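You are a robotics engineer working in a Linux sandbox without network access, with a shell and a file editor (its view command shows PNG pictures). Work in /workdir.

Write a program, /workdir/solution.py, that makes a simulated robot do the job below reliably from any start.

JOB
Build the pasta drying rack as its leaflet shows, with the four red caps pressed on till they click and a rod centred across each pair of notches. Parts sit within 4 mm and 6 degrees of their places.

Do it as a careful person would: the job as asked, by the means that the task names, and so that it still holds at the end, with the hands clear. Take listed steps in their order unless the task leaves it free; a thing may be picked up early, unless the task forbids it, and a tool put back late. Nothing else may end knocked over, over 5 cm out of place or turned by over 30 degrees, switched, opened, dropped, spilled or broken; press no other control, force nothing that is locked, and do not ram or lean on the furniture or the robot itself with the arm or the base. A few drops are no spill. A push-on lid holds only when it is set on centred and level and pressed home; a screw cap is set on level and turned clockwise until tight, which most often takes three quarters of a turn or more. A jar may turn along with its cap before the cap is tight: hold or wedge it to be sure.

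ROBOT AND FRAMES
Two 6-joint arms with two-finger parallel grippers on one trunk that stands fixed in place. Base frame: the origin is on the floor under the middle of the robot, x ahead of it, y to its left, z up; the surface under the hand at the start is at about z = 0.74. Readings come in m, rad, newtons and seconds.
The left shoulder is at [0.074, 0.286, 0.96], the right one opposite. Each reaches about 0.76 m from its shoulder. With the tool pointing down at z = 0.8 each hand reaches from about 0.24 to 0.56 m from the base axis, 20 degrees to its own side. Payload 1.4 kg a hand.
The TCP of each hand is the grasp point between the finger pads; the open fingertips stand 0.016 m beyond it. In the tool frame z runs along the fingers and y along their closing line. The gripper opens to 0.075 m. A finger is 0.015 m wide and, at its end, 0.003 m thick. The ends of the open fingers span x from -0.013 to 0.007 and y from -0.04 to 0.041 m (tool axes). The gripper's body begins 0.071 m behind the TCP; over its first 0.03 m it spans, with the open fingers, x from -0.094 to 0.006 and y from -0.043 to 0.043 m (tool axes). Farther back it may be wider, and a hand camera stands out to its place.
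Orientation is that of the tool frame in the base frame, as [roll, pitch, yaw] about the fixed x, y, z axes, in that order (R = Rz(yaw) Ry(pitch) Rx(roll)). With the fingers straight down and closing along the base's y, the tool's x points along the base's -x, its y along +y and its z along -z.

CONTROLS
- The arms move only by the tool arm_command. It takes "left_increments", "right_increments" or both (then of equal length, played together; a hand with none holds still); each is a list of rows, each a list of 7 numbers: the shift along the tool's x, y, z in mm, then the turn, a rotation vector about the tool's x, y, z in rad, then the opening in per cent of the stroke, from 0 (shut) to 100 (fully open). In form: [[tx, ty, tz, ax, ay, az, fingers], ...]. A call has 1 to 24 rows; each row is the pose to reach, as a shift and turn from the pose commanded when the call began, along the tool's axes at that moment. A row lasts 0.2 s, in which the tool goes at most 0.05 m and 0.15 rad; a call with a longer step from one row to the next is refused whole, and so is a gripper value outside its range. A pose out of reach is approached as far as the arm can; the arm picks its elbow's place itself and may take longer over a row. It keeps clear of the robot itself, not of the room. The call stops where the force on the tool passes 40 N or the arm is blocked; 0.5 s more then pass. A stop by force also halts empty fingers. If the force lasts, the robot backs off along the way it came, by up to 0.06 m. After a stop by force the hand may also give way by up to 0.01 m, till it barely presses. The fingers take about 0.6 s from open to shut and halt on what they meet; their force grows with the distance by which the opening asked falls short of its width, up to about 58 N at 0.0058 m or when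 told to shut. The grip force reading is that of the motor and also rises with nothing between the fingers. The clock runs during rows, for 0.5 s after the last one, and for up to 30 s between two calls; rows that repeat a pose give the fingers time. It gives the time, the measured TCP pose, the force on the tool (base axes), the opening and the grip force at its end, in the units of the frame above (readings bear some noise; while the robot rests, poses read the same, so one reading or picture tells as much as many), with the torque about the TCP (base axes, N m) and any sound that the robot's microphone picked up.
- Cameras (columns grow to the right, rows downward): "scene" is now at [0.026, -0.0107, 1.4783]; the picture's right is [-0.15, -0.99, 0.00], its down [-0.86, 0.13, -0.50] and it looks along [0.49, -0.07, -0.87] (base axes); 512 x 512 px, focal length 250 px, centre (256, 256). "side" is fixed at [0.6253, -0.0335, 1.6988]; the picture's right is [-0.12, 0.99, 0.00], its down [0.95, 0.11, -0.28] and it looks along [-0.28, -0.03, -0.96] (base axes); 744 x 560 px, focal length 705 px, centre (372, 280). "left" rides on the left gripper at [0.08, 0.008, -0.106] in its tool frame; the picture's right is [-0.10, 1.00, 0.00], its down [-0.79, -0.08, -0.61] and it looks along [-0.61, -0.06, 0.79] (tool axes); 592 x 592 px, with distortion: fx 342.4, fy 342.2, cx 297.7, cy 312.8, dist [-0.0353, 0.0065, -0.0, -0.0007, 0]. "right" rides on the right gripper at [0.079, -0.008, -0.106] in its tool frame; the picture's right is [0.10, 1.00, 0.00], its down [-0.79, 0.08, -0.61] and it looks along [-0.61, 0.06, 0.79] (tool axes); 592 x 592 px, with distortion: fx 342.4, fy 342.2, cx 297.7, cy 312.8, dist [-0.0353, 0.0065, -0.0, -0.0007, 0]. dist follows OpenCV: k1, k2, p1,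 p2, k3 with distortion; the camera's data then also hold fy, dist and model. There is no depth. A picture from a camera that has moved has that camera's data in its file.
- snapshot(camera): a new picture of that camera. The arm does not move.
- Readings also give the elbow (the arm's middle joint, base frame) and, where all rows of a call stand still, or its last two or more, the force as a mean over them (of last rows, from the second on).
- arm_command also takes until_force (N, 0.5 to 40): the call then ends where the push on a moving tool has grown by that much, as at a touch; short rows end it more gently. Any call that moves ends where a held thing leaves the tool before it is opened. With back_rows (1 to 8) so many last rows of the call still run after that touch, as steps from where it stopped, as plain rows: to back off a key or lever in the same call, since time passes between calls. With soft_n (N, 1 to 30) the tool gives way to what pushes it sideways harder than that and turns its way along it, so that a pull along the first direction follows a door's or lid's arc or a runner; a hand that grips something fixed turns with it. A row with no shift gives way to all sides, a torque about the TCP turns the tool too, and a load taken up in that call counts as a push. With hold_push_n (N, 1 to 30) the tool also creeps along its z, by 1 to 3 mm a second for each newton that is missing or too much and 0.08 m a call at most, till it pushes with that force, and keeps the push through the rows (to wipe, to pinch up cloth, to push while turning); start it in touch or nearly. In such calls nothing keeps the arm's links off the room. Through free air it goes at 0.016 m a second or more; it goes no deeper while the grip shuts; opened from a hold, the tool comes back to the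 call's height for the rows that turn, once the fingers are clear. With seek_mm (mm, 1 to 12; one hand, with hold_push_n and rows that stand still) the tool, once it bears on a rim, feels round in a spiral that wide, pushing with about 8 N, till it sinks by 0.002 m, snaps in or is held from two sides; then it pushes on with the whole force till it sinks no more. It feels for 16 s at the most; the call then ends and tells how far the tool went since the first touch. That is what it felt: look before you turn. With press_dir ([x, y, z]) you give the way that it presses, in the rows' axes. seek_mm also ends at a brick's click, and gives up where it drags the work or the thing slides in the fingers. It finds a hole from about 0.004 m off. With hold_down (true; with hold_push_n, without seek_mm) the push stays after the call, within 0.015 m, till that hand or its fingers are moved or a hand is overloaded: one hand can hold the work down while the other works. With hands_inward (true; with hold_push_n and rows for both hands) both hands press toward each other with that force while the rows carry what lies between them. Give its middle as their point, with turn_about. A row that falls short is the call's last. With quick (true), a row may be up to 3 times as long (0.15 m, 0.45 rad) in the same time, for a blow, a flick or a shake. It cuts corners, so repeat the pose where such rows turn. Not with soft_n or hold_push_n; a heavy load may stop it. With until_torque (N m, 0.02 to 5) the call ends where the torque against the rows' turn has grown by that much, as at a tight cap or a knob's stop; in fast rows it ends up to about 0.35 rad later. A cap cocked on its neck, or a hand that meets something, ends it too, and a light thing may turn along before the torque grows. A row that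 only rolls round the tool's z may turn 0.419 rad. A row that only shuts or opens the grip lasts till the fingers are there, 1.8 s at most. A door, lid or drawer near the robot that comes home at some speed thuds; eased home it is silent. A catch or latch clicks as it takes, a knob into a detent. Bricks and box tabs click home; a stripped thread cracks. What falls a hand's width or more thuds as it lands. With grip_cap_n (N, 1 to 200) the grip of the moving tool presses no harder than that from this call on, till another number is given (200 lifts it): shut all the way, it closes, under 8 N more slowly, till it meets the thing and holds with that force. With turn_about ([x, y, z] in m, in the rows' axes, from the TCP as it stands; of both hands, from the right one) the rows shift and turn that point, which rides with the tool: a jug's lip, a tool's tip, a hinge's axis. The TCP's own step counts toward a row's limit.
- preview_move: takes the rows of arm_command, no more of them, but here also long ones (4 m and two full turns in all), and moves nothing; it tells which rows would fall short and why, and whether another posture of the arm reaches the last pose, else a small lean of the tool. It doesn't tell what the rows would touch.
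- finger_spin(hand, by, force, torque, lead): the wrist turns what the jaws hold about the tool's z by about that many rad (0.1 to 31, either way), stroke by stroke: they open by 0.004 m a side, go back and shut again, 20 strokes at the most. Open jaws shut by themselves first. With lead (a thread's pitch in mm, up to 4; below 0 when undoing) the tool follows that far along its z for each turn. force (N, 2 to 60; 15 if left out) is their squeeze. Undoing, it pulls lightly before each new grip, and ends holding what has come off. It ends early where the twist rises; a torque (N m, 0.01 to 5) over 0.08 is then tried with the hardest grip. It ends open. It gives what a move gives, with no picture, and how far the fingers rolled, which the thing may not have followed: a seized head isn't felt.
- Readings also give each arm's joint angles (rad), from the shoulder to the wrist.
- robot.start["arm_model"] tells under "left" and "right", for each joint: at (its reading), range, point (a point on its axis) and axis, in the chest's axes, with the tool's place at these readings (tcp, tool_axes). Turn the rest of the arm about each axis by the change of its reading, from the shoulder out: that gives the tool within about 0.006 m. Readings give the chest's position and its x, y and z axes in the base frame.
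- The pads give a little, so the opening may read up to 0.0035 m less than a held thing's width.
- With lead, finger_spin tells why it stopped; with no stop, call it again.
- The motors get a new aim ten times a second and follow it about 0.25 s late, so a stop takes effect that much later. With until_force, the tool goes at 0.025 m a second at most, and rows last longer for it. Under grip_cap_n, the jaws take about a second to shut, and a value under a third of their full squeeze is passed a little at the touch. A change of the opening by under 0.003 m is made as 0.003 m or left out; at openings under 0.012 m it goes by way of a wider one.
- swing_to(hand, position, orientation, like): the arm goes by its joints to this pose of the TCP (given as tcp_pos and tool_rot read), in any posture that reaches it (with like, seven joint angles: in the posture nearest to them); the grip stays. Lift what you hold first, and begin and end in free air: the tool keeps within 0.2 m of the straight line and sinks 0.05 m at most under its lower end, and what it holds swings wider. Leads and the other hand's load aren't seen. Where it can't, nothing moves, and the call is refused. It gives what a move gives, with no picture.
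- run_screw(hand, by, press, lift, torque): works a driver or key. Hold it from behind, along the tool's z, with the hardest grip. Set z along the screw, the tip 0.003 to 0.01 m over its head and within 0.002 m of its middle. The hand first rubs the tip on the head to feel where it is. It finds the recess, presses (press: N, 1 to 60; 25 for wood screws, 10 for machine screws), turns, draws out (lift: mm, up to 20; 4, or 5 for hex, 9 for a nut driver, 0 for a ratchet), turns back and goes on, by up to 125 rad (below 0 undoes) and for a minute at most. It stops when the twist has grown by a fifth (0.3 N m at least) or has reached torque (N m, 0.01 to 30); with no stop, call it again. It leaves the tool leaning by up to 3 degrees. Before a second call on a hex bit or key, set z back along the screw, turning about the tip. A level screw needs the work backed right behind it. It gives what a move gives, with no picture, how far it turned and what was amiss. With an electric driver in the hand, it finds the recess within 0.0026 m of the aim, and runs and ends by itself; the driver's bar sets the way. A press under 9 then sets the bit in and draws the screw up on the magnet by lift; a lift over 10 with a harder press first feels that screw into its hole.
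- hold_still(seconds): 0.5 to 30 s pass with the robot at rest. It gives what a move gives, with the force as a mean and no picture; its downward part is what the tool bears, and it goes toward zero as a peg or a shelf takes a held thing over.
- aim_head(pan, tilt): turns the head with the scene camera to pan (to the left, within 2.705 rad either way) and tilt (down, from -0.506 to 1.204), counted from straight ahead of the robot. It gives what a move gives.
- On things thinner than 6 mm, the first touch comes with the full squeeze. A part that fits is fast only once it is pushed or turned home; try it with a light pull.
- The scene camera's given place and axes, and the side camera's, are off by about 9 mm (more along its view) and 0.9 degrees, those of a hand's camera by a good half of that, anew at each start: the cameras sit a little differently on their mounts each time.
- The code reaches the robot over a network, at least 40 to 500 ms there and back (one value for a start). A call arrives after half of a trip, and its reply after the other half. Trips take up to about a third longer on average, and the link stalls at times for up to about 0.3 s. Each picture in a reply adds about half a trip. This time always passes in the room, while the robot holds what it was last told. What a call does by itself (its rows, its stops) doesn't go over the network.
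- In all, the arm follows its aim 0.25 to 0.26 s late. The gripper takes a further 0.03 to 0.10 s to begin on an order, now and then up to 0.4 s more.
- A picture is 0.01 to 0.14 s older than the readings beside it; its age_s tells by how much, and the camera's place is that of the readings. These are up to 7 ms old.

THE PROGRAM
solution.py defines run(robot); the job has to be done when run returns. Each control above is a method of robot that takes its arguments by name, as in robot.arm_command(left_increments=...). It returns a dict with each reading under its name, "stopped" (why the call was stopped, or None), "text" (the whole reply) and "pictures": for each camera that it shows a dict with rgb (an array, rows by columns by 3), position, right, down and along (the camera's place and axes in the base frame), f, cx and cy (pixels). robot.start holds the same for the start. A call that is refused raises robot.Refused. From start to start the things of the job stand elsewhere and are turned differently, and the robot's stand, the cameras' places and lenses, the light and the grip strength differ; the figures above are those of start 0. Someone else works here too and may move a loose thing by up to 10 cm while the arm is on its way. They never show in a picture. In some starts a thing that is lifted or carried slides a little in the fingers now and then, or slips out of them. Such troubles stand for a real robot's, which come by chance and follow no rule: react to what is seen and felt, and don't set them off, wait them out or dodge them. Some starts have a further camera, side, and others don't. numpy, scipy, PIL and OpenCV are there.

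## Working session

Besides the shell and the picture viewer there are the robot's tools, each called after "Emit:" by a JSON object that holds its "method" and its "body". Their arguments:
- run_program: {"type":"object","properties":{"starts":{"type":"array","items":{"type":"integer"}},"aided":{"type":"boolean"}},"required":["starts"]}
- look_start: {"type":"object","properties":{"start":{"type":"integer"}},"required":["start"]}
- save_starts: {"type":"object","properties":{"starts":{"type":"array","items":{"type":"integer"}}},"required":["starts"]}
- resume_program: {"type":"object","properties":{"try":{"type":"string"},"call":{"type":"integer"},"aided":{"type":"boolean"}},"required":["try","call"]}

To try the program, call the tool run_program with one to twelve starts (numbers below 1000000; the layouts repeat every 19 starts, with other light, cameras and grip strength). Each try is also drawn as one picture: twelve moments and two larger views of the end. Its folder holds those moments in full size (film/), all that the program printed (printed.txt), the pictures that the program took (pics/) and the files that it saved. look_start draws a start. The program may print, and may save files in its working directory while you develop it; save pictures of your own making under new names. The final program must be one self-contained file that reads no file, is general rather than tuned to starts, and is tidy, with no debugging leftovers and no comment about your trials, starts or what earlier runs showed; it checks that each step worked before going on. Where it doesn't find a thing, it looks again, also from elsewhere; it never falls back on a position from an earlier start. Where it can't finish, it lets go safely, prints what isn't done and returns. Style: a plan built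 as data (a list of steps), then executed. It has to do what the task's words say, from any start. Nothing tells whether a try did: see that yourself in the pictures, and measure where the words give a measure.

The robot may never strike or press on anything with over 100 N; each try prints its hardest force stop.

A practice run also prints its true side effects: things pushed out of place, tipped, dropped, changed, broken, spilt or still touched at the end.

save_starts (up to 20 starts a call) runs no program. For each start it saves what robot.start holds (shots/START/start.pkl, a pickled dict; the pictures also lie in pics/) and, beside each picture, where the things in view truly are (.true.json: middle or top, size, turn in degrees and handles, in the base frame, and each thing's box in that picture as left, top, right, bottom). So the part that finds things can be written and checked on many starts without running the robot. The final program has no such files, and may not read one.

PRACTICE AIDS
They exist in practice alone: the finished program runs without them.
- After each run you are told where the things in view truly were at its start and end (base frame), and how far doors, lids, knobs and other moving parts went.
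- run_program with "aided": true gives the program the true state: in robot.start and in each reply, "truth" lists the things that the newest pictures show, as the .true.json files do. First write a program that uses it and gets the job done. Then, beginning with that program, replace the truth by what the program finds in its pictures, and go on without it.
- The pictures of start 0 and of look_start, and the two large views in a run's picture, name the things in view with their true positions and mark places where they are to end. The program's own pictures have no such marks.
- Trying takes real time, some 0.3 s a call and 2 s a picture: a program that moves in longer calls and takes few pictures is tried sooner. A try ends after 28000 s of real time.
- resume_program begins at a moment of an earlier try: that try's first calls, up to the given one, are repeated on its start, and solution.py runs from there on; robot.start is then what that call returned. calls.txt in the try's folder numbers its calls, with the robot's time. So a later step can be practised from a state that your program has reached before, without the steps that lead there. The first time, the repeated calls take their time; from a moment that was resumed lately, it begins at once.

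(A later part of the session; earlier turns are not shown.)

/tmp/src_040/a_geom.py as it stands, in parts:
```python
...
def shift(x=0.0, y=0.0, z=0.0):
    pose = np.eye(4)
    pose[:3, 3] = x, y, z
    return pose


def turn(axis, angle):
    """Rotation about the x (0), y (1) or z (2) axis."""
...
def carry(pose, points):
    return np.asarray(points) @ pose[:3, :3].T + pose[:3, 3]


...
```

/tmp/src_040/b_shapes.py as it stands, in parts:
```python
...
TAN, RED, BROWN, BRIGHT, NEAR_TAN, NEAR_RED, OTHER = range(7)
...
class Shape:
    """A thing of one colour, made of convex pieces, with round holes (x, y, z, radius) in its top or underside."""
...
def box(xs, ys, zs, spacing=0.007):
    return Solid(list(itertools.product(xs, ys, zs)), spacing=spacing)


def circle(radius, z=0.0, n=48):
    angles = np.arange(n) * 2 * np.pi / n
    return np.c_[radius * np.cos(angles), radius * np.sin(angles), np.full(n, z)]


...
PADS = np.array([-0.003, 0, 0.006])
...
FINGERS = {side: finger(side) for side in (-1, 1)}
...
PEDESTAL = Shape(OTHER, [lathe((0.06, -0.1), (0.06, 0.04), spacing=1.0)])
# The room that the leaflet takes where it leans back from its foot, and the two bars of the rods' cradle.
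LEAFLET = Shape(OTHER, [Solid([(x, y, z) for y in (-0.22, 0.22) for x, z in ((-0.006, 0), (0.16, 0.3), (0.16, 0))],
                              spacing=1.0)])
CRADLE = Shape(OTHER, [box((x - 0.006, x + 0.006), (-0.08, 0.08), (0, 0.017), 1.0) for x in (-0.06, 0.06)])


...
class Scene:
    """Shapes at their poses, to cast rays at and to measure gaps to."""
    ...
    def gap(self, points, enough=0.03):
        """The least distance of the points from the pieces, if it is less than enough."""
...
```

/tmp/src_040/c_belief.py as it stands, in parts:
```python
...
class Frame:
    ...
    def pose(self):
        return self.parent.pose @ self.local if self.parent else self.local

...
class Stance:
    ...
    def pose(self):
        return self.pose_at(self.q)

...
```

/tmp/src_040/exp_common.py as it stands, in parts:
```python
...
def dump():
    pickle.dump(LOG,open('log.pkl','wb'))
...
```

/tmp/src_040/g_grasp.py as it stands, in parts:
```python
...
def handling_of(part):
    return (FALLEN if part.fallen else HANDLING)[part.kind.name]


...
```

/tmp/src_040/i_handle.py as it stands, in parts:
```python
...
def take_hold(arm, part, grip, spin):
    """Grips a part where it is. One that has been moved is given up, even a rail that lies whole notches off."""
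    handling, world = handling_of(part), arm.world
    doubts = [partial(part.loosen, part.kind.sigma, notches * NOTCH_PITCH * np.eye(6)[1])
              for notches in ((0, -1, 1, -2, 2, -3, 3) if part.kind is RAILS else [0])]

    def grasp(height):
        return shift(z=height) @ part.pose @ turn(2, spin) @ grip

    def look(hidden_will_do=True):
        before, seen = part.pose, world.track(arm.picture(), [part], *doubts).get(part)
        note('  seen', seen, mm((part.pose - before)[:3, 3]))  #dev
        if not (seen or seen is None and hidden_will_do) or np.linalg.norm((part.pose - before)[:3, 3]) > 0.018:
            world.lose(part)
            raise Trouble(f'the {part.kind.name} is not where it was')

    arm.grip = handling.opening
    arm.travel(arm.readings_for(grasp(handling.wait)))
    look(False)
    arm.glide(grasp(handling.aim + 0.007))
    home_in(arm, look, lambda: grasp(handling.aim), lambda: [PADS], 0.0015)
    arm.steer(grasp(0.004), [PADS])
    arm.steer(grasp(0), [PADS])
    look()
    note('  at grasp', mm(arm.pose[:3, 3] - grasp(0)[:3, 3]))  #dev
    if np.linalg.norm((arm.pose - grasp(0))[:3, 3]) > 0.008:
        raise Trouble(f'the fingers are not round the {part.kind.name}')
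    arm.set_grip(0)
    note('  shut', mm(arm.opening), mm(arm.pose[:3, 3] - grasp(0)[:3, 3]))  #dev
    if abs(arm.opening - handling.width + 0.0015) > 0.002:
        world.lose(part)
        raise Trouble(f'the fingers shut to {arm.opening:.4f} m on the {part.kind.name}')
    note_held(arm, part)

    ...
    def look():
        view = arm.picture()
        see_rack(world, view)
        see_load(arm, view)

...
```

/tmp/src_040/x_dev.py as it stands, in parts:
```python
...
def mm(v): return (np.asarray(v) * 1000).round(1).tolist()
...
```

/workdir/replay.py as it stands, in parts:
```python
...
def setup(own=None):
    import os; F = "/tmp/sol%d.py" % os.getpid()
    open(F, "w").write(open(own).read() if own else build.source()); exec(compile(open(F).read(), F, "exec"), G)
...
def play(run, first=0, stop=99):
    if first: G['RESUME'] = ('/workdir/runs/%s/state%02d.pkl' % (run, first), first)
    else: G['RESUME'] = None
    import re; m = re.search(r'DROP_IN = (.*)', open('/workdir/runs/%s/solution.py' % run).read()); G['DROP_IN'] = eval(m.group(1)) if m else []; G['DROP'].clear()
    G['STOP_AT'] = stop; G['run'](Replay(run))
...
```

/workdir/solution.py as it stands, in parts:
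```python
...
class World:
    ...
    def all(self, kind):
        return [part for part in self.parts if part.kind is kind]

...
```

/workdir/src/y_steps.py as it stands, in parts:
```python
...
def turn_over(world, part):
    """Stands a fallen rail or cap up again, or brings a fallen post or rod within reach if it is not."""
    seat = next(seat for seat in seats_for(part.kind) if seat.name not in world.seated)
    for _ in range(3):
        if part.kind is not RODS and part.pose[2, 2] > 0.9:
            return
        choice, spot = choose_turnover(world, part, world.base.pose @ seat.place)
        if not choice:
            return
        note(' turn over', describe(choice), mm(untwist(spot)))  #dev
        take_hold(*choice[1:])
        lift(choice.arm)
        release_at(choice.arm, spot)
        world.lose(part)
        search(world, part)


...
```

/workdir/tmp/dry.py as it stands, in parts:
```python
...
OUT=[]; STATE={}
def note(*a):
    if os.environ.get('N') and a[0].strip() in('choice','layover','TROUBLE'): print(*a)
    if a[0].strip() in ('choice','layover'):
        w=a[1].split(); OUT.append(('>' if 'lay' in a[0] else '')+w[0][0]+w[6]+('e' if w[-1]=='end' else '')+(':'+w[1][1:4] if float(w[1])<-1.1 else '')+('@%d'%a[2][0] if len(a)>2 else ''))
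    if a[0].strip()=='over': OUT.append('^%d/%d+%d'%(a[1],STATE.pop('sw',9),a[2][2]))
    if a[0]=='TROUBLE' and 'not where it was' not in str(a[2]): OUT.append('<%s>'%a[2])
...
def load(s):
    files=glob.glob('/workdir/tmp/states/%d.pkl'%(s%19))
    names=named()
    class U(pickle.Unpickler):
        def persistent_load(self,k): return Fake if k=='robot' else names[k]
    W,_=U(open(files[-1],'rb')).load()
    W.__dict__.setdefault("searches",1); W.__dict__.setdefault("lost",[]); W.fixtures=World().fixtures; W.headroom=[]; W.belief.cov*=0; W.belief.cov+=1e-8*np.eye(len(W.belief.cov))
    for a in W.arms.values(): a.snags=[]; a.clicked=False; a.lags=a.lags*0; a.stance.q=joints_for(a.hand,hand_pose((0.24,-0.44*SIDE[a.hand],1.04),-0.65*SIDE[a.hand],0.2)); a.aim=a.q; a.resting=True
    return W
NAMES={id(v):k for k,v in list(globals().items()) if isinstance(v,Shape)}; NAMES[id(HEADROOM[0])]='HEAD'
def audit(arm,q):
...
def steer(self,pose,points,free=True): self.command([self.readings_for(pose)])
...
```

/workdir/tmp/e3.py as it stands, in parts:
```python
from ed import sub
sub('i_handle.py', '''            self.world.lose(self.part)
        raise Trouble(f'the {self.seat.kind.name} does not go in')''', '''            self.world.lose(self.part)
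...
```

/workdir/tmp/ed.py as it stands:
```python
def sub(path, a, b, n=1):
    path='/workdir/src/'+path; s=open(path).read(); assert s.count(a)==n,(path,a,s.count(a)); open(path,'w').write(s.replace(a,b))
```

View /workdir/tmp/m.png

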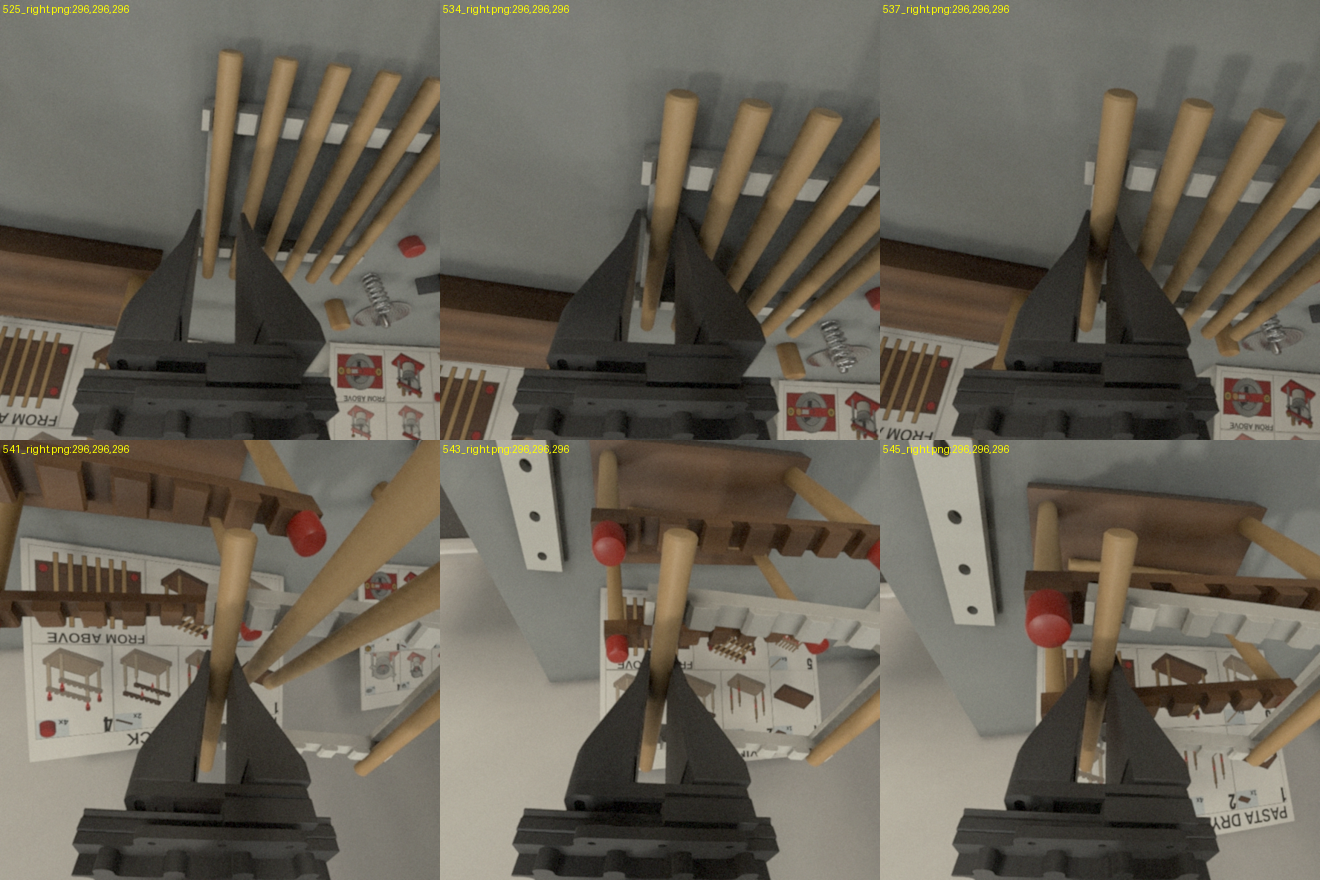

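```bash
cd /workdir && export OMP_NUM_THREADS=1; sed -n '/===== 17 /,$p' runs/040_start102/notes.txt | grep -v -E "guess|miss" | cut -c1-170 | head -70; echo; sed -n '/===== 16 /,/===== 18 /p' runs/040_start104/notes.txt | grep -v -E "guess|miss" | cut -c1-170 | head -70
```

```text
[545] ===== 17 fit the rod 5 clock 882.8 cpu 219.6
[545]  choice left -0.44 [417.2, 223.7, 757.9] tilt 12 spin 0.00
[548]   seen True [0.0, 0.0, -0.0]
[550]   seen True [0.0, 0.0, -0.0]
[552]   seen True [0.0, 0.0, -0.0]
[555]   seen True [0.0, -0.0, 0.0]
[555]   at grasp [-0.1, 0.6, -0.3]
[556]   shut 11 [0.2, 1.0, -0.1]
[558]   load True [-0.6, -0.2, -0.4, -0.8, 6.4, -3.5] opening 11
[561]   over 9 [-1.8, 0.2, 76.4]
[562]   swings [0.83, 0.78, 0.73, 0.72, 0.25, 0.26, 0.18, 0.15, 0.14, 0.1, 0.19, 0.2, 0.2, 0.15, 0.1, 0.11]
[564]   rack oo.ooooooo.oooo
[564]   load True [0.1, 0.0, -0.1, 0.1, 2.2, 0.5] opening 10.8
[566]   rack oo.ooooooo.oooo
[566]   load True [0.0, -0.0, 0.1, 0.1, 0.7, 0.4] opening 10.8
[568]   rack oo.ooooooo.oooo
[568]   load True [-0.0, 0.0, -0.0, -0.0, -2.3, -0.0] opening 10.8
[570]   rack oo.ooooooo.oooo
[570]   load True [-0.0, -0.0, 0.0, 0.1, -0.1, 0.2] opening 10.8
[572]   rack oo.ooooooo.oooo
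[572]   load True [-0.0, 0.0, -0.1, 0.0, -0.7, 0.1] opening 10.8
[574]   rack oo.ooooooo.oooo
[574]   load True [0.0, -0.0, 0.0, 0.0, 0.2, 0.1] opening 10.8
[576]   rack oo.ooooooo.oooo
[576]   load True [-0.0, 0.0, -0.0, 0.0, -0.7, 0.0] opening 10.8
[578]   rack oo.ooooooo.oooo
[578]   load True [-0.0, 0.0, -0.1, 0.3, -0.7, 1.1] opening 10.8
[580]   rack oo.ooooooo.oooo
[580]   load True [0.0, 0.0, -0.1, 0.0, -1.3, 0.0] opening 10.8
[580]   entered [[0.5, -0.7, 3.2], [0.5, -0.6, 4.1]]
[580] truth rod[1.5, -0.3, -0.5]
[583]   rack oo.ooooooo.ooooo
[583]   left [[-0.2, -0.3, 0.2], [-0.2, -0.2, -0.4]]
[583] truth rod[0.1, 0.1, -0.2]
[583] ===== 18 fit the rod 6 clock 955.3 cpu 249.2
[583]  choice left -0.57 [430.0, 88.4, 757.9] tilt 8 spin 6.11
[587]   seen False [0.0, 0.0, 0.0]
[587] TROUBLE fit the rod 6 the rod is not where it was
[597] truth rod[-0.6, 1.2, 0.6]
[597]   turnover 11 [np.float64(-2.1), np.float64(-4.3), np.float64(-4.3), np.float64(-4.2), np.float64(-4.3), np.float64(-4.4), np.float64(-4.4)]
[597]  choice left -0.90 [405.9, 7.3, 775.2] tilt 36 spin 0.00 end
[599]   seen True [0.2, -0.2, -0.2]
[601]   seen True [0.0, -0.0, -0.0]
[603]   seen True [0.0, -0.0, -0.0]
[606]   seen True [0.0, -0.0, -0.0]
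[606]   at grasp [0.5, -0.0, 0.8]
[607]   shut 10.8 [0.4, -0.1, 0.2]
[609]   load True [0.2, 0.0, 0.1, 8.9, -3.6, -5.0] opening 10.8
[613]   over 9 [-0.9, -0.2, 117.0]
[614]   swings [0.93, 0.93, 0.93, 0.98, 0.97, 0.79, 0.39, 0.38, 0.37, 0.2, 0.15, 0.14, 0.16, 0.15, 0.2, 0.21]
[616]   rack oooooooooo.ooooo
[616]   load True [-0.0, -0.0, 0.1, 0.0, -1.3, -0.0] opening 10.8
[618]   rack oooooooooo.ooooo
[618]   load True [-0.1, -0.0, 0.1, -0.0, -0.7, -0.1] opening 10.8
[620]   rack ooooooo.oo.ooooo
[620]   load True [0.1, 0.0, -0.1, -0.0, 0.9, -0.1] opening 10.8
[622]   rack ooooooo.oo.ooooo
[622]   load True [0.1, 0.0, -0.1, -0.0, -0.2, -0.1] opening 10.8
[624]   rack ooooooo.oo.ooooo
[624]   load True [0.0, 0.0, -0.0, -0.1, -0.2, -0.1] opening 10.8
[626]   rack oooo.oo.oo.ooooo
[626]   load True [0.0, 0.0, -0.0, -0.0, -0.1, -0.0] opening 10.8
[626]   entered [[0.4, 0.2, 3.2], [0.4, 0.0, 3.1]]
[626] truth rod[0.1, 0.1, 0.0]
[629]   rack oooooooooo.oooooo
[629]   left [[0.9, 0.2, 0.3], [0.9, -0.0, -0.4]]
[629] truth rod[0.4, 0.1, -0.1]
[629] ===== 19 check the rack clock 1073 cpu 320
[639]   rack o.oooooo.o.oooooo
[639]   rack ooooooooooooo..oo

[645] ===== 16 fit the rod 4 clock 989.7 cpu 337.9
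[645]  choice left -0.44 [524.4, 251.4, 758.5] tilt 16 spin 0.00 end
[649]   seen True [-0.0, -0.0, 0.0]
[651]   seen True [-0.0, -0.0, 0.0]
[653]   seen True [-0.0, -0.0, 0.0]
[655]   seen True [0.0, -0.0, -0.0]
[658]   seen True [-0.0, 0.0, -0.0]
[658]   at grasp [0.2, -0.9, 0.6]
[659]   shut 10.8 [0.1, -0.7, 0.4]
[661]   load True [0.2, -0.0, -0.1, -1.4, -0.4, -2.8] opening 10.8
[664]   over 9 [-5.2, 1.0, 120.9]
[665]   swings [0.93, 0.93, 0.75, 0.94, 0.69, 0.73, 0.62, 0.43, 0.43, 0.27, 0.27, 0.2, 0.13, 0.14, 0.21, 0.14]
[667]   rack oooooooooooooo
[667]   load True [0.0, -0.0, 0.1, 0.2, 0.3, 0.6] opening 10.8
[669]   rack oooooooooooooo
[669]   load True [-0.1, -0.0, 0.2, 0.1, 0.1, 0.5] opening 10.8
[671]   rack oooooooooooooo
[671]   load True [-0.1, -0.0, 0.1, 0.1, -0.0, 0.1] opening 10.8
[673]   rack oooooooooooooo
[673]   load True [0.0, 0.0, -0.0, 0.1, -0.0, 0.3] opening 10.8
[673]   entered [[0.3, -0.1, 0.6], [0.3, 0.0, 0.3]]
[673] truth rod[-0.0, -0.5, -0.7]
[676]   rack ooooooooooooooo
[676]   left [[0.1, -0.2, 0.3], [0.1, -0.1, -0.4]]
[676] truth rod[-0.2, -0.7, -0.2]
[676] ===== 17 fit the rod 5 clock 1040 cpu 351.4
[676]  choice left -0.39 [530.0, 277.7, 758.1] tilt 12 spin 0.00
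[680]   seen True [-0.1, -0.0, 0.0]
[682]   seen True [-0.0, -0.0, 0.0]
[684]   seen True [-0.0, 0.0, 0.0]
[687]   seen True [-0.0, -0.0, 0.0]
[687]   at grasp [0.0, 0.9, -2.1]
[688]   shut 11.2 [0.6, 1.8, -1.6]
[690]   load True [-0.6, -0.1, -0.5, 0.5, -3.1, -0.9] opening 11.2
[693]   over 9 [-4.4, -2.1, 95.3]
[694]   swings [0.88, 0.84, 0.77, 0.75, 0.61, 0.38, 0.17, 0.23, 0.21, 0.18, 0.15, 0.21, 0.4, 0.35, 0.46, 0.5, 0.5]
[696]   rack oX.XXooXXX.oooX
[696]   load True [0.2, 0.0, -0.3, 0.1, 1.7, 0.4] opening 10.8
[696] TROUBLE fit the rod 5 the rack is not where it was
[697]   load True [0.1, 0.0, -0.1, 0.0, 0.9, 0.2] opening 10.8
[709]   gone rod [502.7, 144.7, 757.2] 0.06044
[709] truth base[0.0, 0.0, 0.0]
[717] truth rod[-1.5, 1.4, -0.0]
[720]   over 9 [-7.7, -1.7, 77.9]
[721]   swings [0.89, 0.66, 0.52, 0.52, 0.3, 0.19, 0.31, 0.17, 0.24, 0.17, 0.26, 0.0, 0.05, 0.03, 0.15, 0.07]
[723]   rack oo.oooooooooooo
[723]   load True [0.7, 0.2, -2.1, 0.4, 12.5, 1.4] opening 10.8
[725]   rack oo.oooooooooooo
[725]   load True [0.1, 0.0, -0.3, 0.0, 2.3, 0.1] opening 10.8
[727]   rack oo.oooooooooooo
[727]   load True [0.0, 0.0, -0.1, 0.0, 0.9, 0.0] opening 10.8
[729]   rack oo.ooooooo.oooo
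[729]   load True [-0.0, -0.0, 0.1, 0.0, -0.2, 0.1] opening 10.8
[729]   entered [[-0.4, 0.5, 0.2], [-0.4, 0.7, -0.1]]
[729] truth rod[-1.4, 0.3, -0.1]
[732]   rack oo.ooooooooooooo
[732]   left [[-0.6, 0.4, 0.1], [-0.6, 0.5, -0.4]]
[732] truth rod[-1.4, -0.1, -0.2]
[732] ===== 18 fit the rod 6 clock 1161 cpu 391.3
```

```bash
cd /workdir && export OMP_NUM_THREADS=1; cat > tmp/basemove.py <<'E'
import sys,pickle,numpy as np
for run in sys.argv[1:]:
    log=pickle.load(open('/workdir/runs/%s/log.pkl'%run,'rb')); last=None
    for k,(n,a,r) in enumerate(log):
        T=r.get('truth')
        if not T: continue
        T=T['things'] if isinstance(T,dict) else T
        b=[x for x in T if x['name']=='rack base']
        if not b: continue
        c=np.r_[b[0]['centre'],b[0]['yaw']/1000]
        if last is not None and np.abs(c-last).max()>0.0025: print(run,k,n,((c-last)*1000).round(1))
        if last is None or np.abs(c-last).max()>0.0025: last=c
E
python3 tmp/basemove.py 040_start102 040_start104 040_start96
```

```text
040_start102 559 arm_command [  3. -20.   0.  -3.]
040_start104 691 arm_command [  0. -18.   0.  -3.]
040_start104 692 arm_command [ -4. -23.   0.  -2.]
040_start96 585 arm_command [-1.  4.  0.  0.]
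040_start96 589 arm_command [ 0.  3.  0. -1.]
040_start96 615 arm_command [-11.  77.   0.   0.]
```

```bash
cd /workdir && export OMP_NUM_THREADS=1; grep -E "=====|choice" runs/040_start101/notes.txt | tail -16 | cut -c1-120; cat > tmp/crad.py <<'E'
import sys,pickle; sys.path.insert(0,'/workdir'); import replay,cv2,numpy as np
run=sys.argv[1]; replay.setup('/workdir/runs/%s/solution.py'%run); G=replay.G; G['note']=lambda *a:None
tr=G['World'].track; out=[]
def f(self,view,parts,*a):
    r=tr(self,view,parts,*a); n=G['Recorder'].current.count
    out.append(dict(n=n,rgb=view.rgb,pose=view.pose,focal=view.focal,centre=view.centre,dist=view.dist,cradle=self.furniture[1][1],rods=[p.pose for p in self.all(G['RODS']) if not p.parent])); return r
G['World'].track=f; replay.play(run,int(sys.argv[2]),int(sys.argv[3]))
pickle.dump(out,open('/workdir/tmp/crad.pkl','wb')); print([(o['n'],(o['pose'][:3,3]*1000).round().tolist()) for o in out])
E
python3 tmp/crad.py 040_start101 17 19 | cut -c1-1500
```

```text
[433]  choice right -0.34 [593.7, -310.6, 740.4] tilt 20 spin 0.17
[467] ===== 13 fit the rod 1 clock 689.5 cpu 200.4
[467]  choice right -0.64 [391.0, 118.1, 758.2] tilt 12 spin 0.17
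[502] ===== 14 fit the rod 2 clock 741.8 cpu 215.9
[502]  choice right -0.66 [385.4, 91.6, 757.7] tilt 12 spin 0.00
[542] ===== 15 fit the rod 3 clock 807 cpu 241.8
[542]  choice right -0.71 [396.5, 144.7, 758.2] tilt 16 spin 0.17
[581] ===== 16 fit the rod 4 clock 869.1 cpu 263.9
[581]  choice left -0.67 [408.1, 197.8, 757.9] tilt 20 spin 0.00 end
[609] ===== 17 fit the rod 5 clock 933.3 cpu 290.3
[609]  choice left -0.49 [413.8, 224.2, 757.7] tilt 20 spin 0.00 end
[642] ===== 18 fit the rod 6 clock 1001 cpu 315.2
[642]  choice left -0.51 [402.3, 171.3, 758.6] tilt 8 spin 0.00
[673] ===== 19 check the rack clock 1055 cpu 335.2
[684] ===== 20 take the hands away clock 1079 cpu 347.3
[685] ===== 21 end clock 1096 cpu 347.4
[(615, [228.0, 271.0, 876.0]), (617, [228.0, 271.0, 854.0]), (619, [226.0, 271.0, 849.0]), (622, [226.0, 270.0, 830.0]), (625, [226.0, 270.0, 876.0]), (629, [244.0, -28.0, 1121.0]), (631, [263.0, -22.0, 1036.0]), (631, [263.0, -22.0, 1036.0]), (633, [263.0, -23.0, 1029.0]), (633, [263.0, -23.0, 1029.0]), (635, [263.0, -24.0, 1023.0]), (635, [263.0, -24.0, 1023.0]), (637, [263.0, -24.0, 1017.0]), (637, [263.0, -24.0, 1017.0]), (639, [263.0, -25.0, 1002.0]), (639, [263.0, -25.0, 1002.0]), (642, [263.0, -25.0, 1049.0]), (646, [290.0, 201.0, 894.0]), (648, [289.0, 205.0, 874.0]), (650, [290.0, 204.0, 869.0]), (652, [289.0, 203.0, 866.0]), (655, [290.0, 201.0, 851.0]), (658, [289.0, 202.0, 894.0]), (662, [315.0, 16.0, 1121.0]), (664, [335.0, 27.0, 1054.0]), (664, [335.0, 27.0, 1054.0]), (666, [338.0, 28.0, 1044.0]), (666, [338.0, 28.0, 1044.0]), (668, [340.0, 28.0, 1034.0]), (668, [340.0, 28.0, 1034.0]), (670, [341.0, 28.0, 1020.0]), (670, [341.0, 28.0, 1020.0]), (673, [339.0, 30.0, 1064.0])]
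```

```bash
cd /workdir && export OMP_NUM_THREADS=1; cat > tmp/crad2.py <<'E'
import pickle,cv2,numpy as np,sys
out={o['n']:o for o in pickle.load(open('/workdir/tmp/crad.pkl','rb'))}
def proj(o,P):
    P=np.array(P,float)@o['cradle'][:3,:3].T+o['cradle'][:3,3]; c=(P-o['pose'][:3,3])@o['pose'][:3,:3]
    K=np.array([[o['focal'][0],0,o['centre'][0]],[0,o['focal'][1],o['centre'][1]],[0,0,1]])
    return cv2.projectPoints(c,np.zeros(3),np.zeros(3),K,np.array(o['dist'],float))[0].reshape(-1,2)
y0,y1,h=map(float,sys.argv[1:4]); ims=[]
for n in map(int,sys.argv[4:]):
    o=out[n]; S=2; im=cv2.resize((255*(o['rgb'][:400,:,::-1]/255.)**0.7).astype('uint8'),None,fx=S,fy=S,interpolation=cv2.INTER_CUBIC)
    for s in (-1,1):
        for y,z,col in ((y0,0,(255,0,0)),(y0,h,(0,0,255)),(y1,h,(0,255,0)),(y1,0,(0,255,255))):
            for p in proj(o,[[x,s*y/1e3,z/1e3] for x in np.linspace(-0.054,0.054,9)]): cv2.circle(im,tuple(((p+0.5)*S*16-8).astype(int)),20,col,-1,cv2.LINE_AA,4)
    ims.append(im)
cv2.imwrite('/workdir/tmp/m.png',np.vstack(ims))
E
python3 tmp/crad2.py 66 74 6 658 625
```

```text
(no output)
```

View /workdir/tmp/m.png

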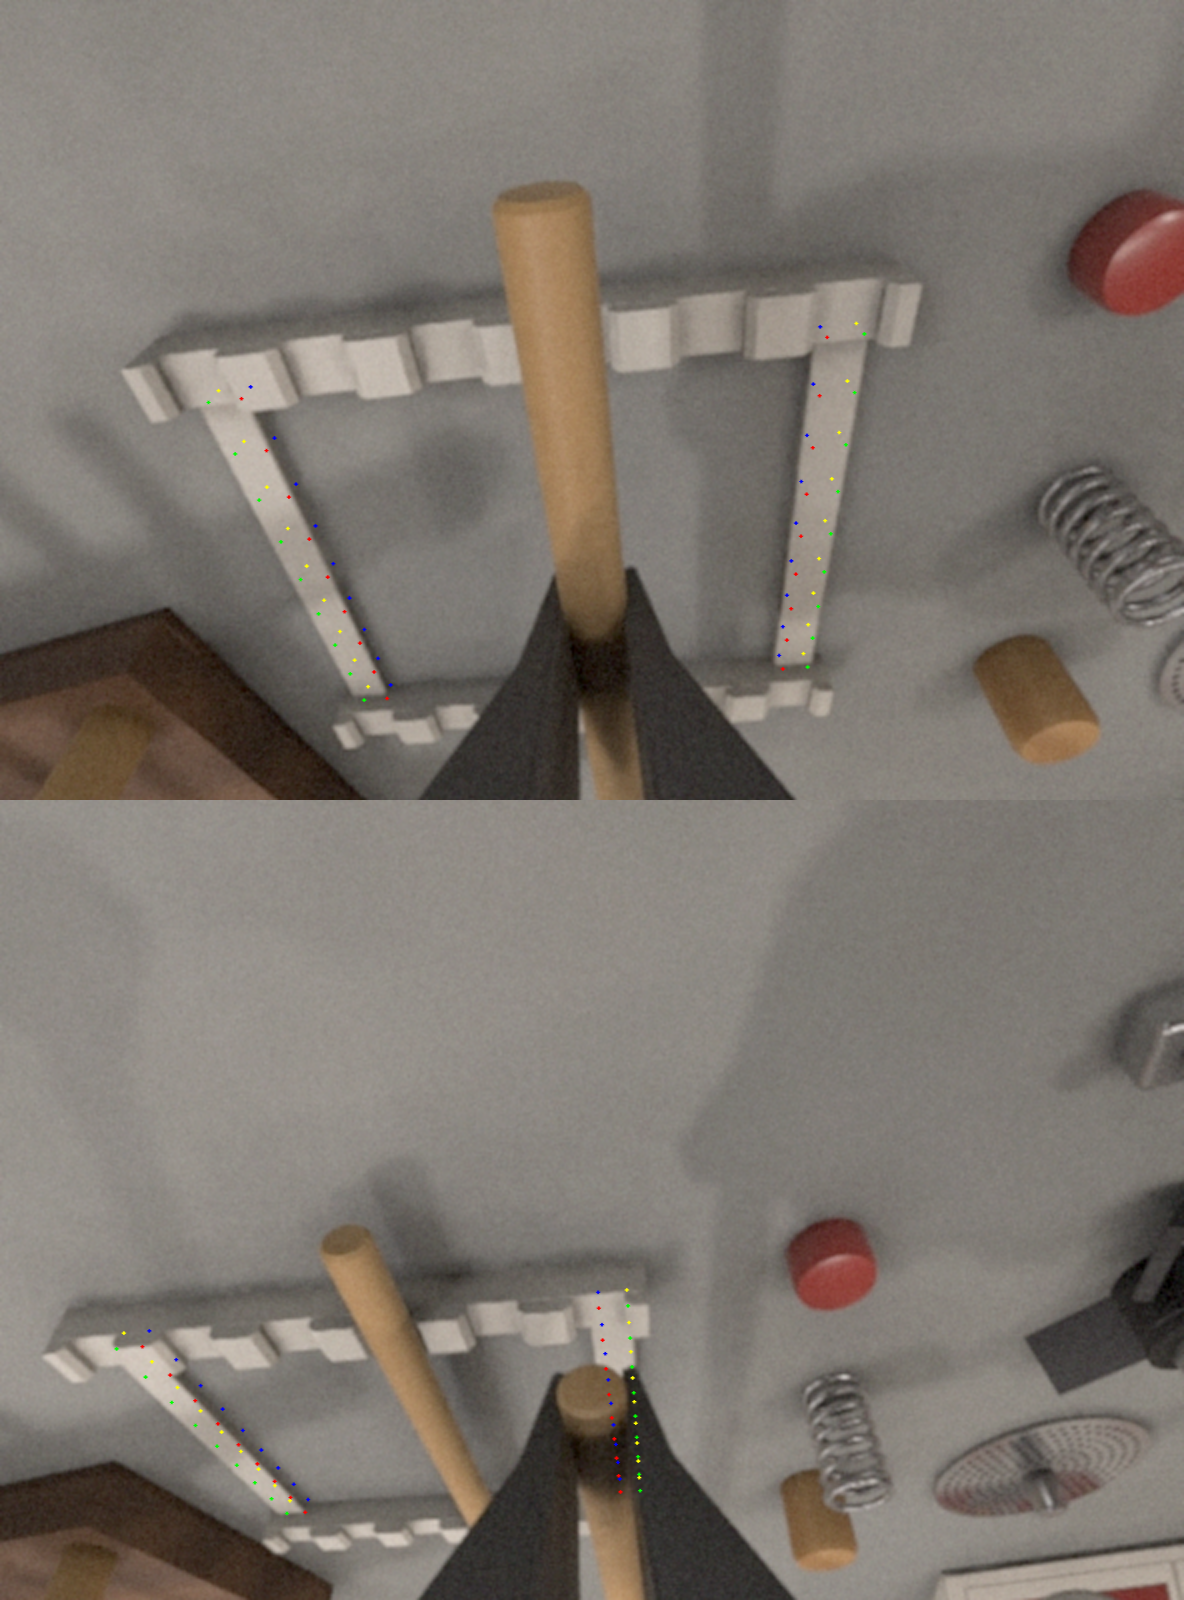

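```bash
cd /workdir && cat > tmp/zerr.py <<'E'
import glob,re,numpy as np,ast
Z={}
for f in sorted(glob.glob('/workdir/runs/0[2-9]*_start*/notes.txt')):
    if int(f.split('/')[-2][:3])<28: continue
    at=None
    for l in open(f):
        if '  shut ' in l:
            w=l.split(); o=float(w[2]); e=ast.literal_eval(l[l.index('[',2):]); k='rod' if o<13 else 'post' if o<18 else 'rail' if o<19.8 else 'cap'
            Z.setdefault(k,[]).append(at+e)
        if 'at grasp' in l: at=ast.literal_eval(l[l.index('[',2):])
for k,v in Z.items():
    v=np.array(v); print(k,len(v),'at',np.percentile(v[:,2],[0,0.5,2,5,25,50,75,95,98,100]).round(1),'shut',np.percentile(v[:,5],[0,0.5,2,5,25,50,75,95,98,100]).round(1))
E
python3 tmp/zerr.py; for s in 95 96 97 98 99 100 101 102 103 104 105 106; do sed -n '/===== 13 /,$p' runs/040_start$s/notes.txt | grep -E "choice|shut" | paste - - | awk -v s=$s '{print s,$3,$6,$9,$12,$(NF-3),$NF}' | sort -k3 -n | sed -n '1p;$p'; done
```

```text
post 302 at [-6.2 -4.1 -3.4 -2.7 -0.9 -0.2  0.4  1.8  2.5  4.8] shut [-6.4 -5.1 -4.1 -3.1 -1.6 -0.7  0.   1.5  2.   3.9]
rail 236 at [-1.4 -1.2 -1.  -0.8 -0.3  0.1  0.6  1.2  1.5  2.8] shut [-1.3 -1.2 -1.1 -1.  -0.4  0.   0.4  1.1  1.5  2.3]
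cap 283 at [-5.8 -5.5 -4.4 -3.1 -1.  -0.2  0.6  2.3  3.   4.6] shut [-5.8 -5.5 -4.8 -3.7 -1.5 -0.6  0.   1.7  2.6  4.5]
rod 330 at [-8.5 -5.  -3.6 -2.9 -1.  -0.2  0.4  1.5  2.1  4.5] shut [-9.  -4.9 -4.  -2.8 -1.3 -0.6  0.   0.8  1.7  3.7]
95 left 96.1, 12 [601] 10.6 -1.2]
95 left 231.0, 16 end 10.6 0.4]
96 right 92.8, 8 [490] 11.1 -1.5]
96 right 92.8, 8 [490] 11.1 -1.5]
97 left 80.6, 36 end 10.7 -0.1]
97 left 216.0, 20 end 10.7 -0.6]
98 left 136.8, 24 end 10.9 0.2]
98 left 272.7, 28 end 10.9 -0.6]
99 left 90.3, 8 [718] 10.6 -1.3]
99 left 225.0, 24 end 10.6 0.4]
100 left 163.4, 20 end 10.8 -0.4]
100 left 298.9, 20 end 10.8 0.1]
101 right 91.6, 12 [515] 10.8 -0.1]
101 left 224.2, 20 end 10.8 0.7]
102 10.8 -0.1]   10.8 -0.1]
102 left 223.7, 12 [556] 11 -0.1]
103 right 49.1, 24 end 10.7 -2.1]
103 left 181.7, 32 end 10.7 0.2]
104 right -84.3, 12 [796] 10.8 -1.5]
104 left 277.7, 12 [688] 11.2 -1.6]
105 left 151.7, 16 [652] 10.7 -0.5]
105 left 287.0, 8 [553] 10.7 0.0]
106 right 90.6, 28 end 10.7 -0.3]
106 left 224.5, 20 end 10.9 -0.5]
```

```bash
cd /workdir/tmp && export OMP_NUM_THREADS=1; python3 - <<'E'
from ed import sub
sub('b_shapes.py','''# The room that the leaflet takes where it leans back from its foot, and the two bars of the rods' cradle.''','''# The room that the leaflet takes where it leans back from its foot, and the rods' cradle: two notched bars, joined by
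# two flat ones under the outermost rods.''')
sub('b_shapes.py','''CRADLE = Shape(OTHER, [box((x - 0.006, x + 0.006), (-0.08, 0.08), (0, 0.017), 1.0) for x in (-0.06, 0.06)])''','''CRADLE = Shape(OTHER, [box((x - 0.006, x + 0.006), (-0.08, 0.08), (0, 0.017), 1.0) for x in (-0.06, 0.06)]
               + [box((-0.06, 0.06), (y - 0.006, y + 0.006), (0, 0.006), 1.0) for y in (-0.0675, 0.0675)])''')
sub('i_handle.py','''    """Grips a part where it is. One that has been moved is given up, even a rail that lies whole notches off."""
    handling, world = handling_of(part), arm.world
''','''    """Grips a part where it is, less deeply if the fingers would shut on its holder too. One that has been moved is
    given up, even a rail that lies whole notches off."""
    handling, world = handling_of(part), arm.world
    spare = 0.004 - Scene(world.furniture).gap(carry(part.pose @ turn(2, spin) @ grip, FINGERS[1].skin), 0.004)
''')
sub('i_handle.py','''        return shift(z=height) @ part.pose @ turn(2, spin) @ grip
''','''        return shift(z=height + spare) @ part.pose @ turn(2, spin) @ grip
''')
sub('i_handle.py','''    arm.steer(grasp(0), [PADS])
    look()
    note('  at grasp', mm(arm.pose[:3, 3] - grasp(0)[:3, 3]))  #dev
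''','''    for _ in range(3):
        arm.steer(grasp(0), [PADS])
        note('  down', mm(arm.pose[:3, 3] - grasp(0)[:3, 3]), mm(spare))  #dev
        if arm.pose[2, 3] > grasp(-0.002)[2, 3]:
            break
    look()
    note('  at grasp', mm(arm.pose[:3, 3] - grasp(0)[:3, 3]))  #dev
''')
E
cd ..; grep -n "furniture" tmp/dry.py | head; grep -n "def note" -A8 tmp/dry.py | head -3; python3 - <<'E'
s=open('/workdir/tmp/dry.py').read()
if 'CRADLE,W.furniture' not in s:
    s=s.replace('    return W\n','    W.furniture[1]=(CRADLE,W.furniture[1][1])\n    return W\n',1)
    s=s.replace("    if a[0].strip()=='over'","    if a[0].strip()=='down' and a[2]>0: OUT.append('s%.1f'%a[2])\n    if a[0].strip()=='over'",1)
    open('/workdir/tmp/dry.py','w').write(s)
E
(time A=1 bash tmp/dd.sh 1 7 9 12) 2>&1 | cut -c1-500
```

```text
85:    f,W.furniture=W.furniture,[]; parts,W.parts=W.parts,[]
87:    W.furniture,W.parts=f,parts
5:def note(*a):
6-    if os.environ.get('N') and a[0].strip() in('choice','layover','TROUBLE'): print(*a)
7-    if a[0].strip() in ('choice','layover'):
1 9 7 | | | r40 r24 r28 r24 | r40:1.1 >r0@363 r20 | l40 r28 r32 r32 | r8 s4.3 ^9/9+79 r12 ^9/9+79 r12 ^9/9+79 r16 ^9/9+79 l16:1.1 ^9/9+98 l8 s4.5 ^9/9+98 | 45s
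7 9 7 | | >r0@396 >r-8:1.6@311 | r28 r12 r16 r12 | r24 r8 | r32 r20 r24 r32 | r24e ^9/9+118 r24e ^9/9+118 r24e ^9/9+118 l8 ^9/9+78 l12 s4.1 ^9/9+78 r24e ^9/9+118 | 48s
9 9 7 | | | r40 r20 r28 r28 | r36:1.1 >r0@340 r24 | r44 r24 r32 r44:1.2 | l28e ^9/9+117 l20e ^9/9+117 l20e ^9/9+118 l20e ^9/9+118 l12 ^9/9+98 l24e ^9/9+118 | 49s
12 9 7 | >r16@267 >r24@287 | >r8@417 >r-12:1.6@302 | r36 r16 r24 r24 | r32 r12:1.6 | l24 r20 l28 r-16 | l8 ^9/9+98 l12 ^9/9+98 l8 ^9/9+98 l4 ^9/9+79 l8 s4.3 ^9/9+98 l4 s4.7 ^9/9+98 | 124s

real	2m53.236s
user	4m24.998s
sys	0m0.249s
```

```bash
cd /workdir && sed -n '1,/===== 4 /p' runs/040_start99/notes.txt | grep -E "sightings|errors|choice|entered|truth|shut|=====" | cut -c1-330; echo; sed -n '/===== 3 /,/===== 4 /p' runs/040_start100/notes.txt | grep -E "choice|entered|truth|shut|=====" | cut -c1-200
```

```text
[2] ===== 0 find the parts clock 1.9 cpu 0.8135
[36] sightings ['r', 'r', 'r', 'r', 'l', 'l', 'l', 'l', 'l', 'l']
[36] errors [0.1 0.1 0.1 0.1 0.1 0.1 0.1 0.1 0.1 0.1]
[36] truth rail[-0.9, 0.4, 0.3] rail[-0.6, 0.9, 0.4] rod[1.3, -0.8, -0.1] rod[1.9, -0.0, -0.3] rod[0.9, 0.2, 0.6] rod[0.8, 0.3, 0.6] rod[0.8, 0.2, 0.5] rod[1.7, 0.2, 0.2] post[-2.0, -0.5, 0.6] post[-1.7, -1.6, 0.5] post[-1.9, -0.2, 0.7] post[-1.8, -0.9, 0.4] cap[-1.9, 0.3, 1.2] cap[-2.4, 1.2, 1.2] cap[-40.5, 108.6, 0.8] cap[-0.5
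[36] ===== 1 bring the caps within reach clock 55.6 cpu 54.78
[36] ===== 2 bring the rails within reach clock 55.6 cpu 62.77
[36] ===== 3 fit the far left post clock 55.6 cpu 64.45
[36]  choice right -0.53 [389.5, -290.7, 767.5] tilt 36 spin 0.00
[49]   shut 16.7 [0.2, 0.7, -1.7]
[71]   entered [[1.5, 1.3, 18.8], [1.2, 1.3, 18.8]]
[71] truth post[1.5, 0.3, -1.2]
[83]   entered [[3.1, 1.1, 20.6], [2.6, 0.9, 20.6]]
[83] truth post[0.8, -0.4, -0.4]
[95]   entered [[2.9, 2.2, 21.1], [2.4, 1.7, 21.1]]
[95] truth post[0.7, -0.1, 0.1]
[105]   entered [[5.8, 3.9, 21.1], [5.3, 3.6, 21.1]]
[105] truth post[1.5, -0.8, 0.1]
[115]   entered [[2.7, 4.6, 20.7], [2.0, 4.2, 20.7]]
[115] truth post[1.8, -0.3, -0.3]
[125]   entered [[3.7, 0.7, 20.8], [3.4, 0.5, 20.8]]
[125] truth post[1.9, 0.1, -0.2]
[133]   entered [[-0.4, 3.5, 20.7], [-0.9, 3.0, 20.6]]
[133] truth post[2.2, 0.4, -0.4]
[141]   entered [[3.3, -1.0, 20.9], [2.9, -1.2, 20.9]]
[141] truth post[2.2, -0.4, -0.1]
[147]   entered [[3.0, 6.4, 21.2], [3.2, 6.5, 21.2]]
[147] truth post[1.5, -0.4, 0.2]
[165]   entered [[12.1, 6.1, 21.3], [11.2, 5.2, 21.3]]
[165] truth post[1.8, -1.0, -0.8]
[183]   entered [[-0.2, -0.2, 14.0], [-0.6, -0.4, 14.0]]
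[183] truth post[1.7, -0.5, 0.0]
[191] truth post[0.9, -1.1, 0.0]
[191] ===== 4 fit the far right post clock 239.9 cpu 102.3

[42] ===== 3 fit the far left post clock 70 cpu 72.22
[42]  choice left -0.86 [389.6, -198.9, 767.4] tilt 44 spin 5.41
[52]   shut 16.8 [0.6, 0.6, -3.0]
[71]   entered [[6.0, -1.7, 21.5], [5.2, -1.3, 21.5]]
[71] truth post[0.4, 1.2, 0.5]
[83]   entered [[7.2, -3.3, 21.4], [6.2, -3.0, 21.4]]
[83] truth post[-0.0, 0.3, -0.7]
[91]   entered [[3.0, -3.0, 21.3], [2.2, -2.6, 21.3]]
[91] truth post[0.4, 0.9, 0.3]
[97]   entered [[8.2, -4.0, 21.8], [7.4, -3.7, 21.8]]
[97] truth post[-0.5, 0.5, -0.2]
[109]   entered [[-0.6, 0.8, 9.8], [-0.2, 0.8, 9.8]]
[109] truth post[-0.1, -0.1, -0.2]
[115] truth post[-0.3, -0.1, 0.1]
[115] ===== 4 fit the far right post clock 181.2 cpu 94.77
```

```bash
cd /workdir && sed -n '/===== 3 /,/===== 4 /p' runs/040_start99/notes.txt | grep -E "miss|entered" | cut -c1-100 | head -60;  sed -n '/===== 3 /,/===== 4 /p' runs/040_start100/notes.txt | grep -E "miss|entered" | cut -c1-100 | head -40
```

```text
[43]   miss [[2.3, 0.1, 6.8]]
[45]   miss [[-1.5, 0.2, -0.0]]
[57]   miss [[-3.8, -1.5, 9.3], [-3.4, -1.3, 9.3]]
[59]   miss [[1.6, 2.2, 3.5], [1.5, 2.3, 3.5]]
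[61]   miss [[-2.8, -1.8, -4.5], [-2.5, -1.3, -4.5]]
[63]   miss [[-3.4, -2.1, 2.8], [-3.0, -1.6, 2.8]]
[65]   miss [[-0.5, -1.0, 1.3], [-0.6, -0.8, 1.3]]
[67]   miss [[-0.5, -1.1, 0.3], [-0.6, -0.8, 0.3]]
[69]   miss [[0.2, -0.1, 1.0], [0.1, 0.0, 1.0]]
[71]   entered [[1.5, 1.3, 18.8], [1.2, 1.3, 18.8]]
[73]   miss [[-3.0, -2.2, 6.0], [-2.4, -1.6, 6.0]]
[75]   miss [[-1.0, 0.8, -2.5], [-0.8, 0.7, -2.5]]
[77]   miss [[-2.3, -1.3, 6.8], [-2.0, -1.2, 6.8]]
[79]   miss [[-0.3, 0.9, 2.6], [-0.4, 0.8, 2.6]]
[81]   miss [[-0.5, -0.0, 0.0], [-0.6, -0.2, 0.0]]
[83]   entered [[3.1, 1.1, 20.6], [2.6, 0.9, 20.6]]
[85]   miss [[-1.4, -2.4, 11.8], [-1.3, -2.2, 11.8]]
[87]   miss [[2.5, 0.5, 13.1], [2.2, 0.4, 13.1]]
[89]   miss [[0.4, 0.5, 5.8], [0.4, 0.3, 5.8]]
[91]   miss [[-1.2, -1.1, -1.3], [-0.8, -1.0, -1.3]]
[93]   miss [[-0.5, -0.6, -1.9], [-0.0, -0.5, -1.9]]
[95]   entered [[2.9, 2.2, 21.1], [2.4, 1.7, 21.1]]
[97]   miss [[-0.9, -1.7, 10.4], [-0.6, -1.6, 10.4]]
[99]   miss [[0.8, -0.5, 3.7], [0.9, -0.5, 3.7]]
[101]   miss [[0.2, -1.6, 0.1], [0.3, -1.4, 0.1]]
[103]   miss [[-0.3, -0.7, 0.0], [-0.2, -0.5, 0.0]]
[105]   entered [[5.8, 3.9, 21.1], [5.3, 3.6, 21.1]]
[107]   miss [[-2.4, -0.6, 10.0], [-2.1, -0.4, 10.0]]
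[109]   miss [[-0.5, 0.2, 7.8], [-0.5, 0.2, 7.8]]
[111]   miss [[-1.3, -0.4, 2.5], [-1.3, -0.3, 2.5]]
[113]   miss [[-0.2, 0.1, -0.0], [-0.4, 0.1, -0.0]]
[115]   entered [[2.7, 4.6, 20.7], [2.0, 4.2, 20.7]]
[117]   miss [[-1.8, -1.3, 8.0], [-1.5, -1.1, 8.0]]
[119]   miss [[2.0, 1.0, 7.2], [1.8, 0.9, 7.2]]
[121]   miss [[-1.9, -2.0, -1.7], [-1.7, -1.8, -1.7]]
[123]   miss [[-0.5, 0.0, -1.0], [-0.5, -0.0, -1.0]]
[125]   entered [[3.7, 0.7, 20.8], [3.4, 0.5, 20.8]]
[127]   miss [[-1.5, -2.8, 8.3], [-1.3, -2.6, 8.3]]
[129]   miss [[0.7, -0.3, 4.7], [0.6, -0.4, 4.7]]
[131]   miss [[-0.4, -0.2, 0.9], [-0.5, -0.2, 0.9]]
[133]   entered [[-0.4, 3.5, 20.7], [-0.9, 3.0, 20.6]]
[135]   miss [[-3.5, 1.3, 9.6], [-3.3, 1.4, 9.6]]
[137]   miss [[0.4, -0.2, 5.2], [0.4, -0.1, 5.2]]
[139]   miss [[0.2, -0.4, 0.1], [0.2, -0.3, 0.1]]
[141]   entered [[3.3, -1.0, 20.9], [2.9, -1.2, 20.9]]
[143]   miss [[-1.3, -4.2, 9.1], [-0.8, -3.9, 9.1]]
[145]   miss [[-0.1, 0.7, 3.7], [0.2, 0.8, 3.7]]
[147]   entered [[3.0, 6.4, 21.2], [3.2, 6.5, 21.2]]
[149]   miss [[-3.9, -1.8, 6.9], [-3.3, -1.5, 6.9]]
[151]   miss [[-0.1, 0.3, 4.6], [-0.2, 0.3, 4.6]]
[153]   miss [[1.1, 1.0, 2.7], [0.9, 1.0, 2.7]]
[155]   miss [[-1.0, -0.5, -2.2], [-1.1, -0.5, -2.2]]
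[157]   miss [[-0.9, -0.6, 9.9], [-0.8, -0.7, 9.9]]
[159]   miss [[5.8, 4.0, 12.5], [5.1, 3.4, 12.5]]
[161]   miss [[-0.6, -0.8, 5.5], [-0.3, -0.7, 5.5]]
[163]   miss [[0.2, -0.2, 0.6], [0.4, -0.3, 0.6]]
[165]   entered [[12.1, 6.1, 21.3], [11.2, 5.2, 21.3]]
[167]   miss [[0.6, -2.5, 8.6], [0.8, -2.4, 8.6]]
[169]   miss [[0.9, -1.3, 4.0], [0.8, -1.2, 4.0]]
[171]   miss [[-1.1, -1.1, -1.6], [-1.3, -1.1, -1.6]]
[46]   miss [[-1.2, 0.1, 7.9]]
[48]   miss [[-0.4, -0.7, 3.6]]
[59]   miss [[-2.6, 2.5, 6.5], [-2.1, 2.2, 6.5]]
[61]   miss [[-0.2, -1.2, 2.6], [-0.3, -0.9, 2.6]]
[63]   miss [[1.0, -0.5, 0.5], [0.7, -0.4, 0.5]]
[65]   miss [[-3.1, 1.1, -4.6], [-2.8, 0.8, -4.6]]
[67]   miss [[-3.3, 1.2, 0.6], [-2.7, 0.8, 0.6]]
[69]   miss [[-0.2, 0.7, 0.8], [-0.2, 0.8, 0.8]]
[71]   entered [[6.0, -1.7, 21.5], [5.2, -1.3, 21.5]]
[73]   miss [[-1.3, 0.8, 9.2], [-1.1, 0.6, 9.2]]
[75]   miss [[-0.5, 1.3, 4.2], [-0.4, 1.3, 4.2]]
[77]   miss [[-1.3, 1.6, 0.9], [-1.3, 1.4, 0.9]]
[79]   miss [[0.9, 0.3, -1.3], [0.7, 0.2, -1.3]]
[81]   miss [[0.4, 0.1, -1.1], [0.3, -0.0, -1.1]]
[83]   entered [[7.2, -3.3, 21.4], [6.2, -3.0, 21.4]]
[85]   miss [[-2.4, 1.5, 6.3], [-2.0, 1.3, 6.3]]
[87]   miss [[1.0, -0.6, 4.3], [0.8, -0.6, 4.3]]
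[89]   miss [[-0.1, -0.5, -0.0], [-0.3, -0.6, -0.0]]
[91]   entered [[3.0, -3.0, 21.3], [2.2, -2.6, 21.3]]
[93]   miss [[-4.1, -0.8, 3.2], [-3.3, -0.8, 3.1]]
[95]   miss [[-0.7, 0.0, -1.5], [-0.5, -0.1, -1.5]]
[97]   entered [[8.2, -4.0, 21.8], [7.4, -3.7, 21.8]]
[99]   miss [[-1.6, 0.3, 7.2], [-1.3, 0.2, 7.2]]
[101]   miss [[-0.1, 1.1, 2.8], [-0.2, 1.1, 2.8]]
[103]   miss [[1.2, 0.6, 1.1], [1.0, 0.6, 1.1]]
[105]   miss [[0.3, -0.9, 1.2], [0.2, -0.8, 1.2]]
[107]   miss [[-0.1, -0.5, 0.3], [-0.1, -0.3, 0.3]]
[109]   entered [[-0.6, 0.8, 9.8], [-0.2, 0.8, 9.8]]
```

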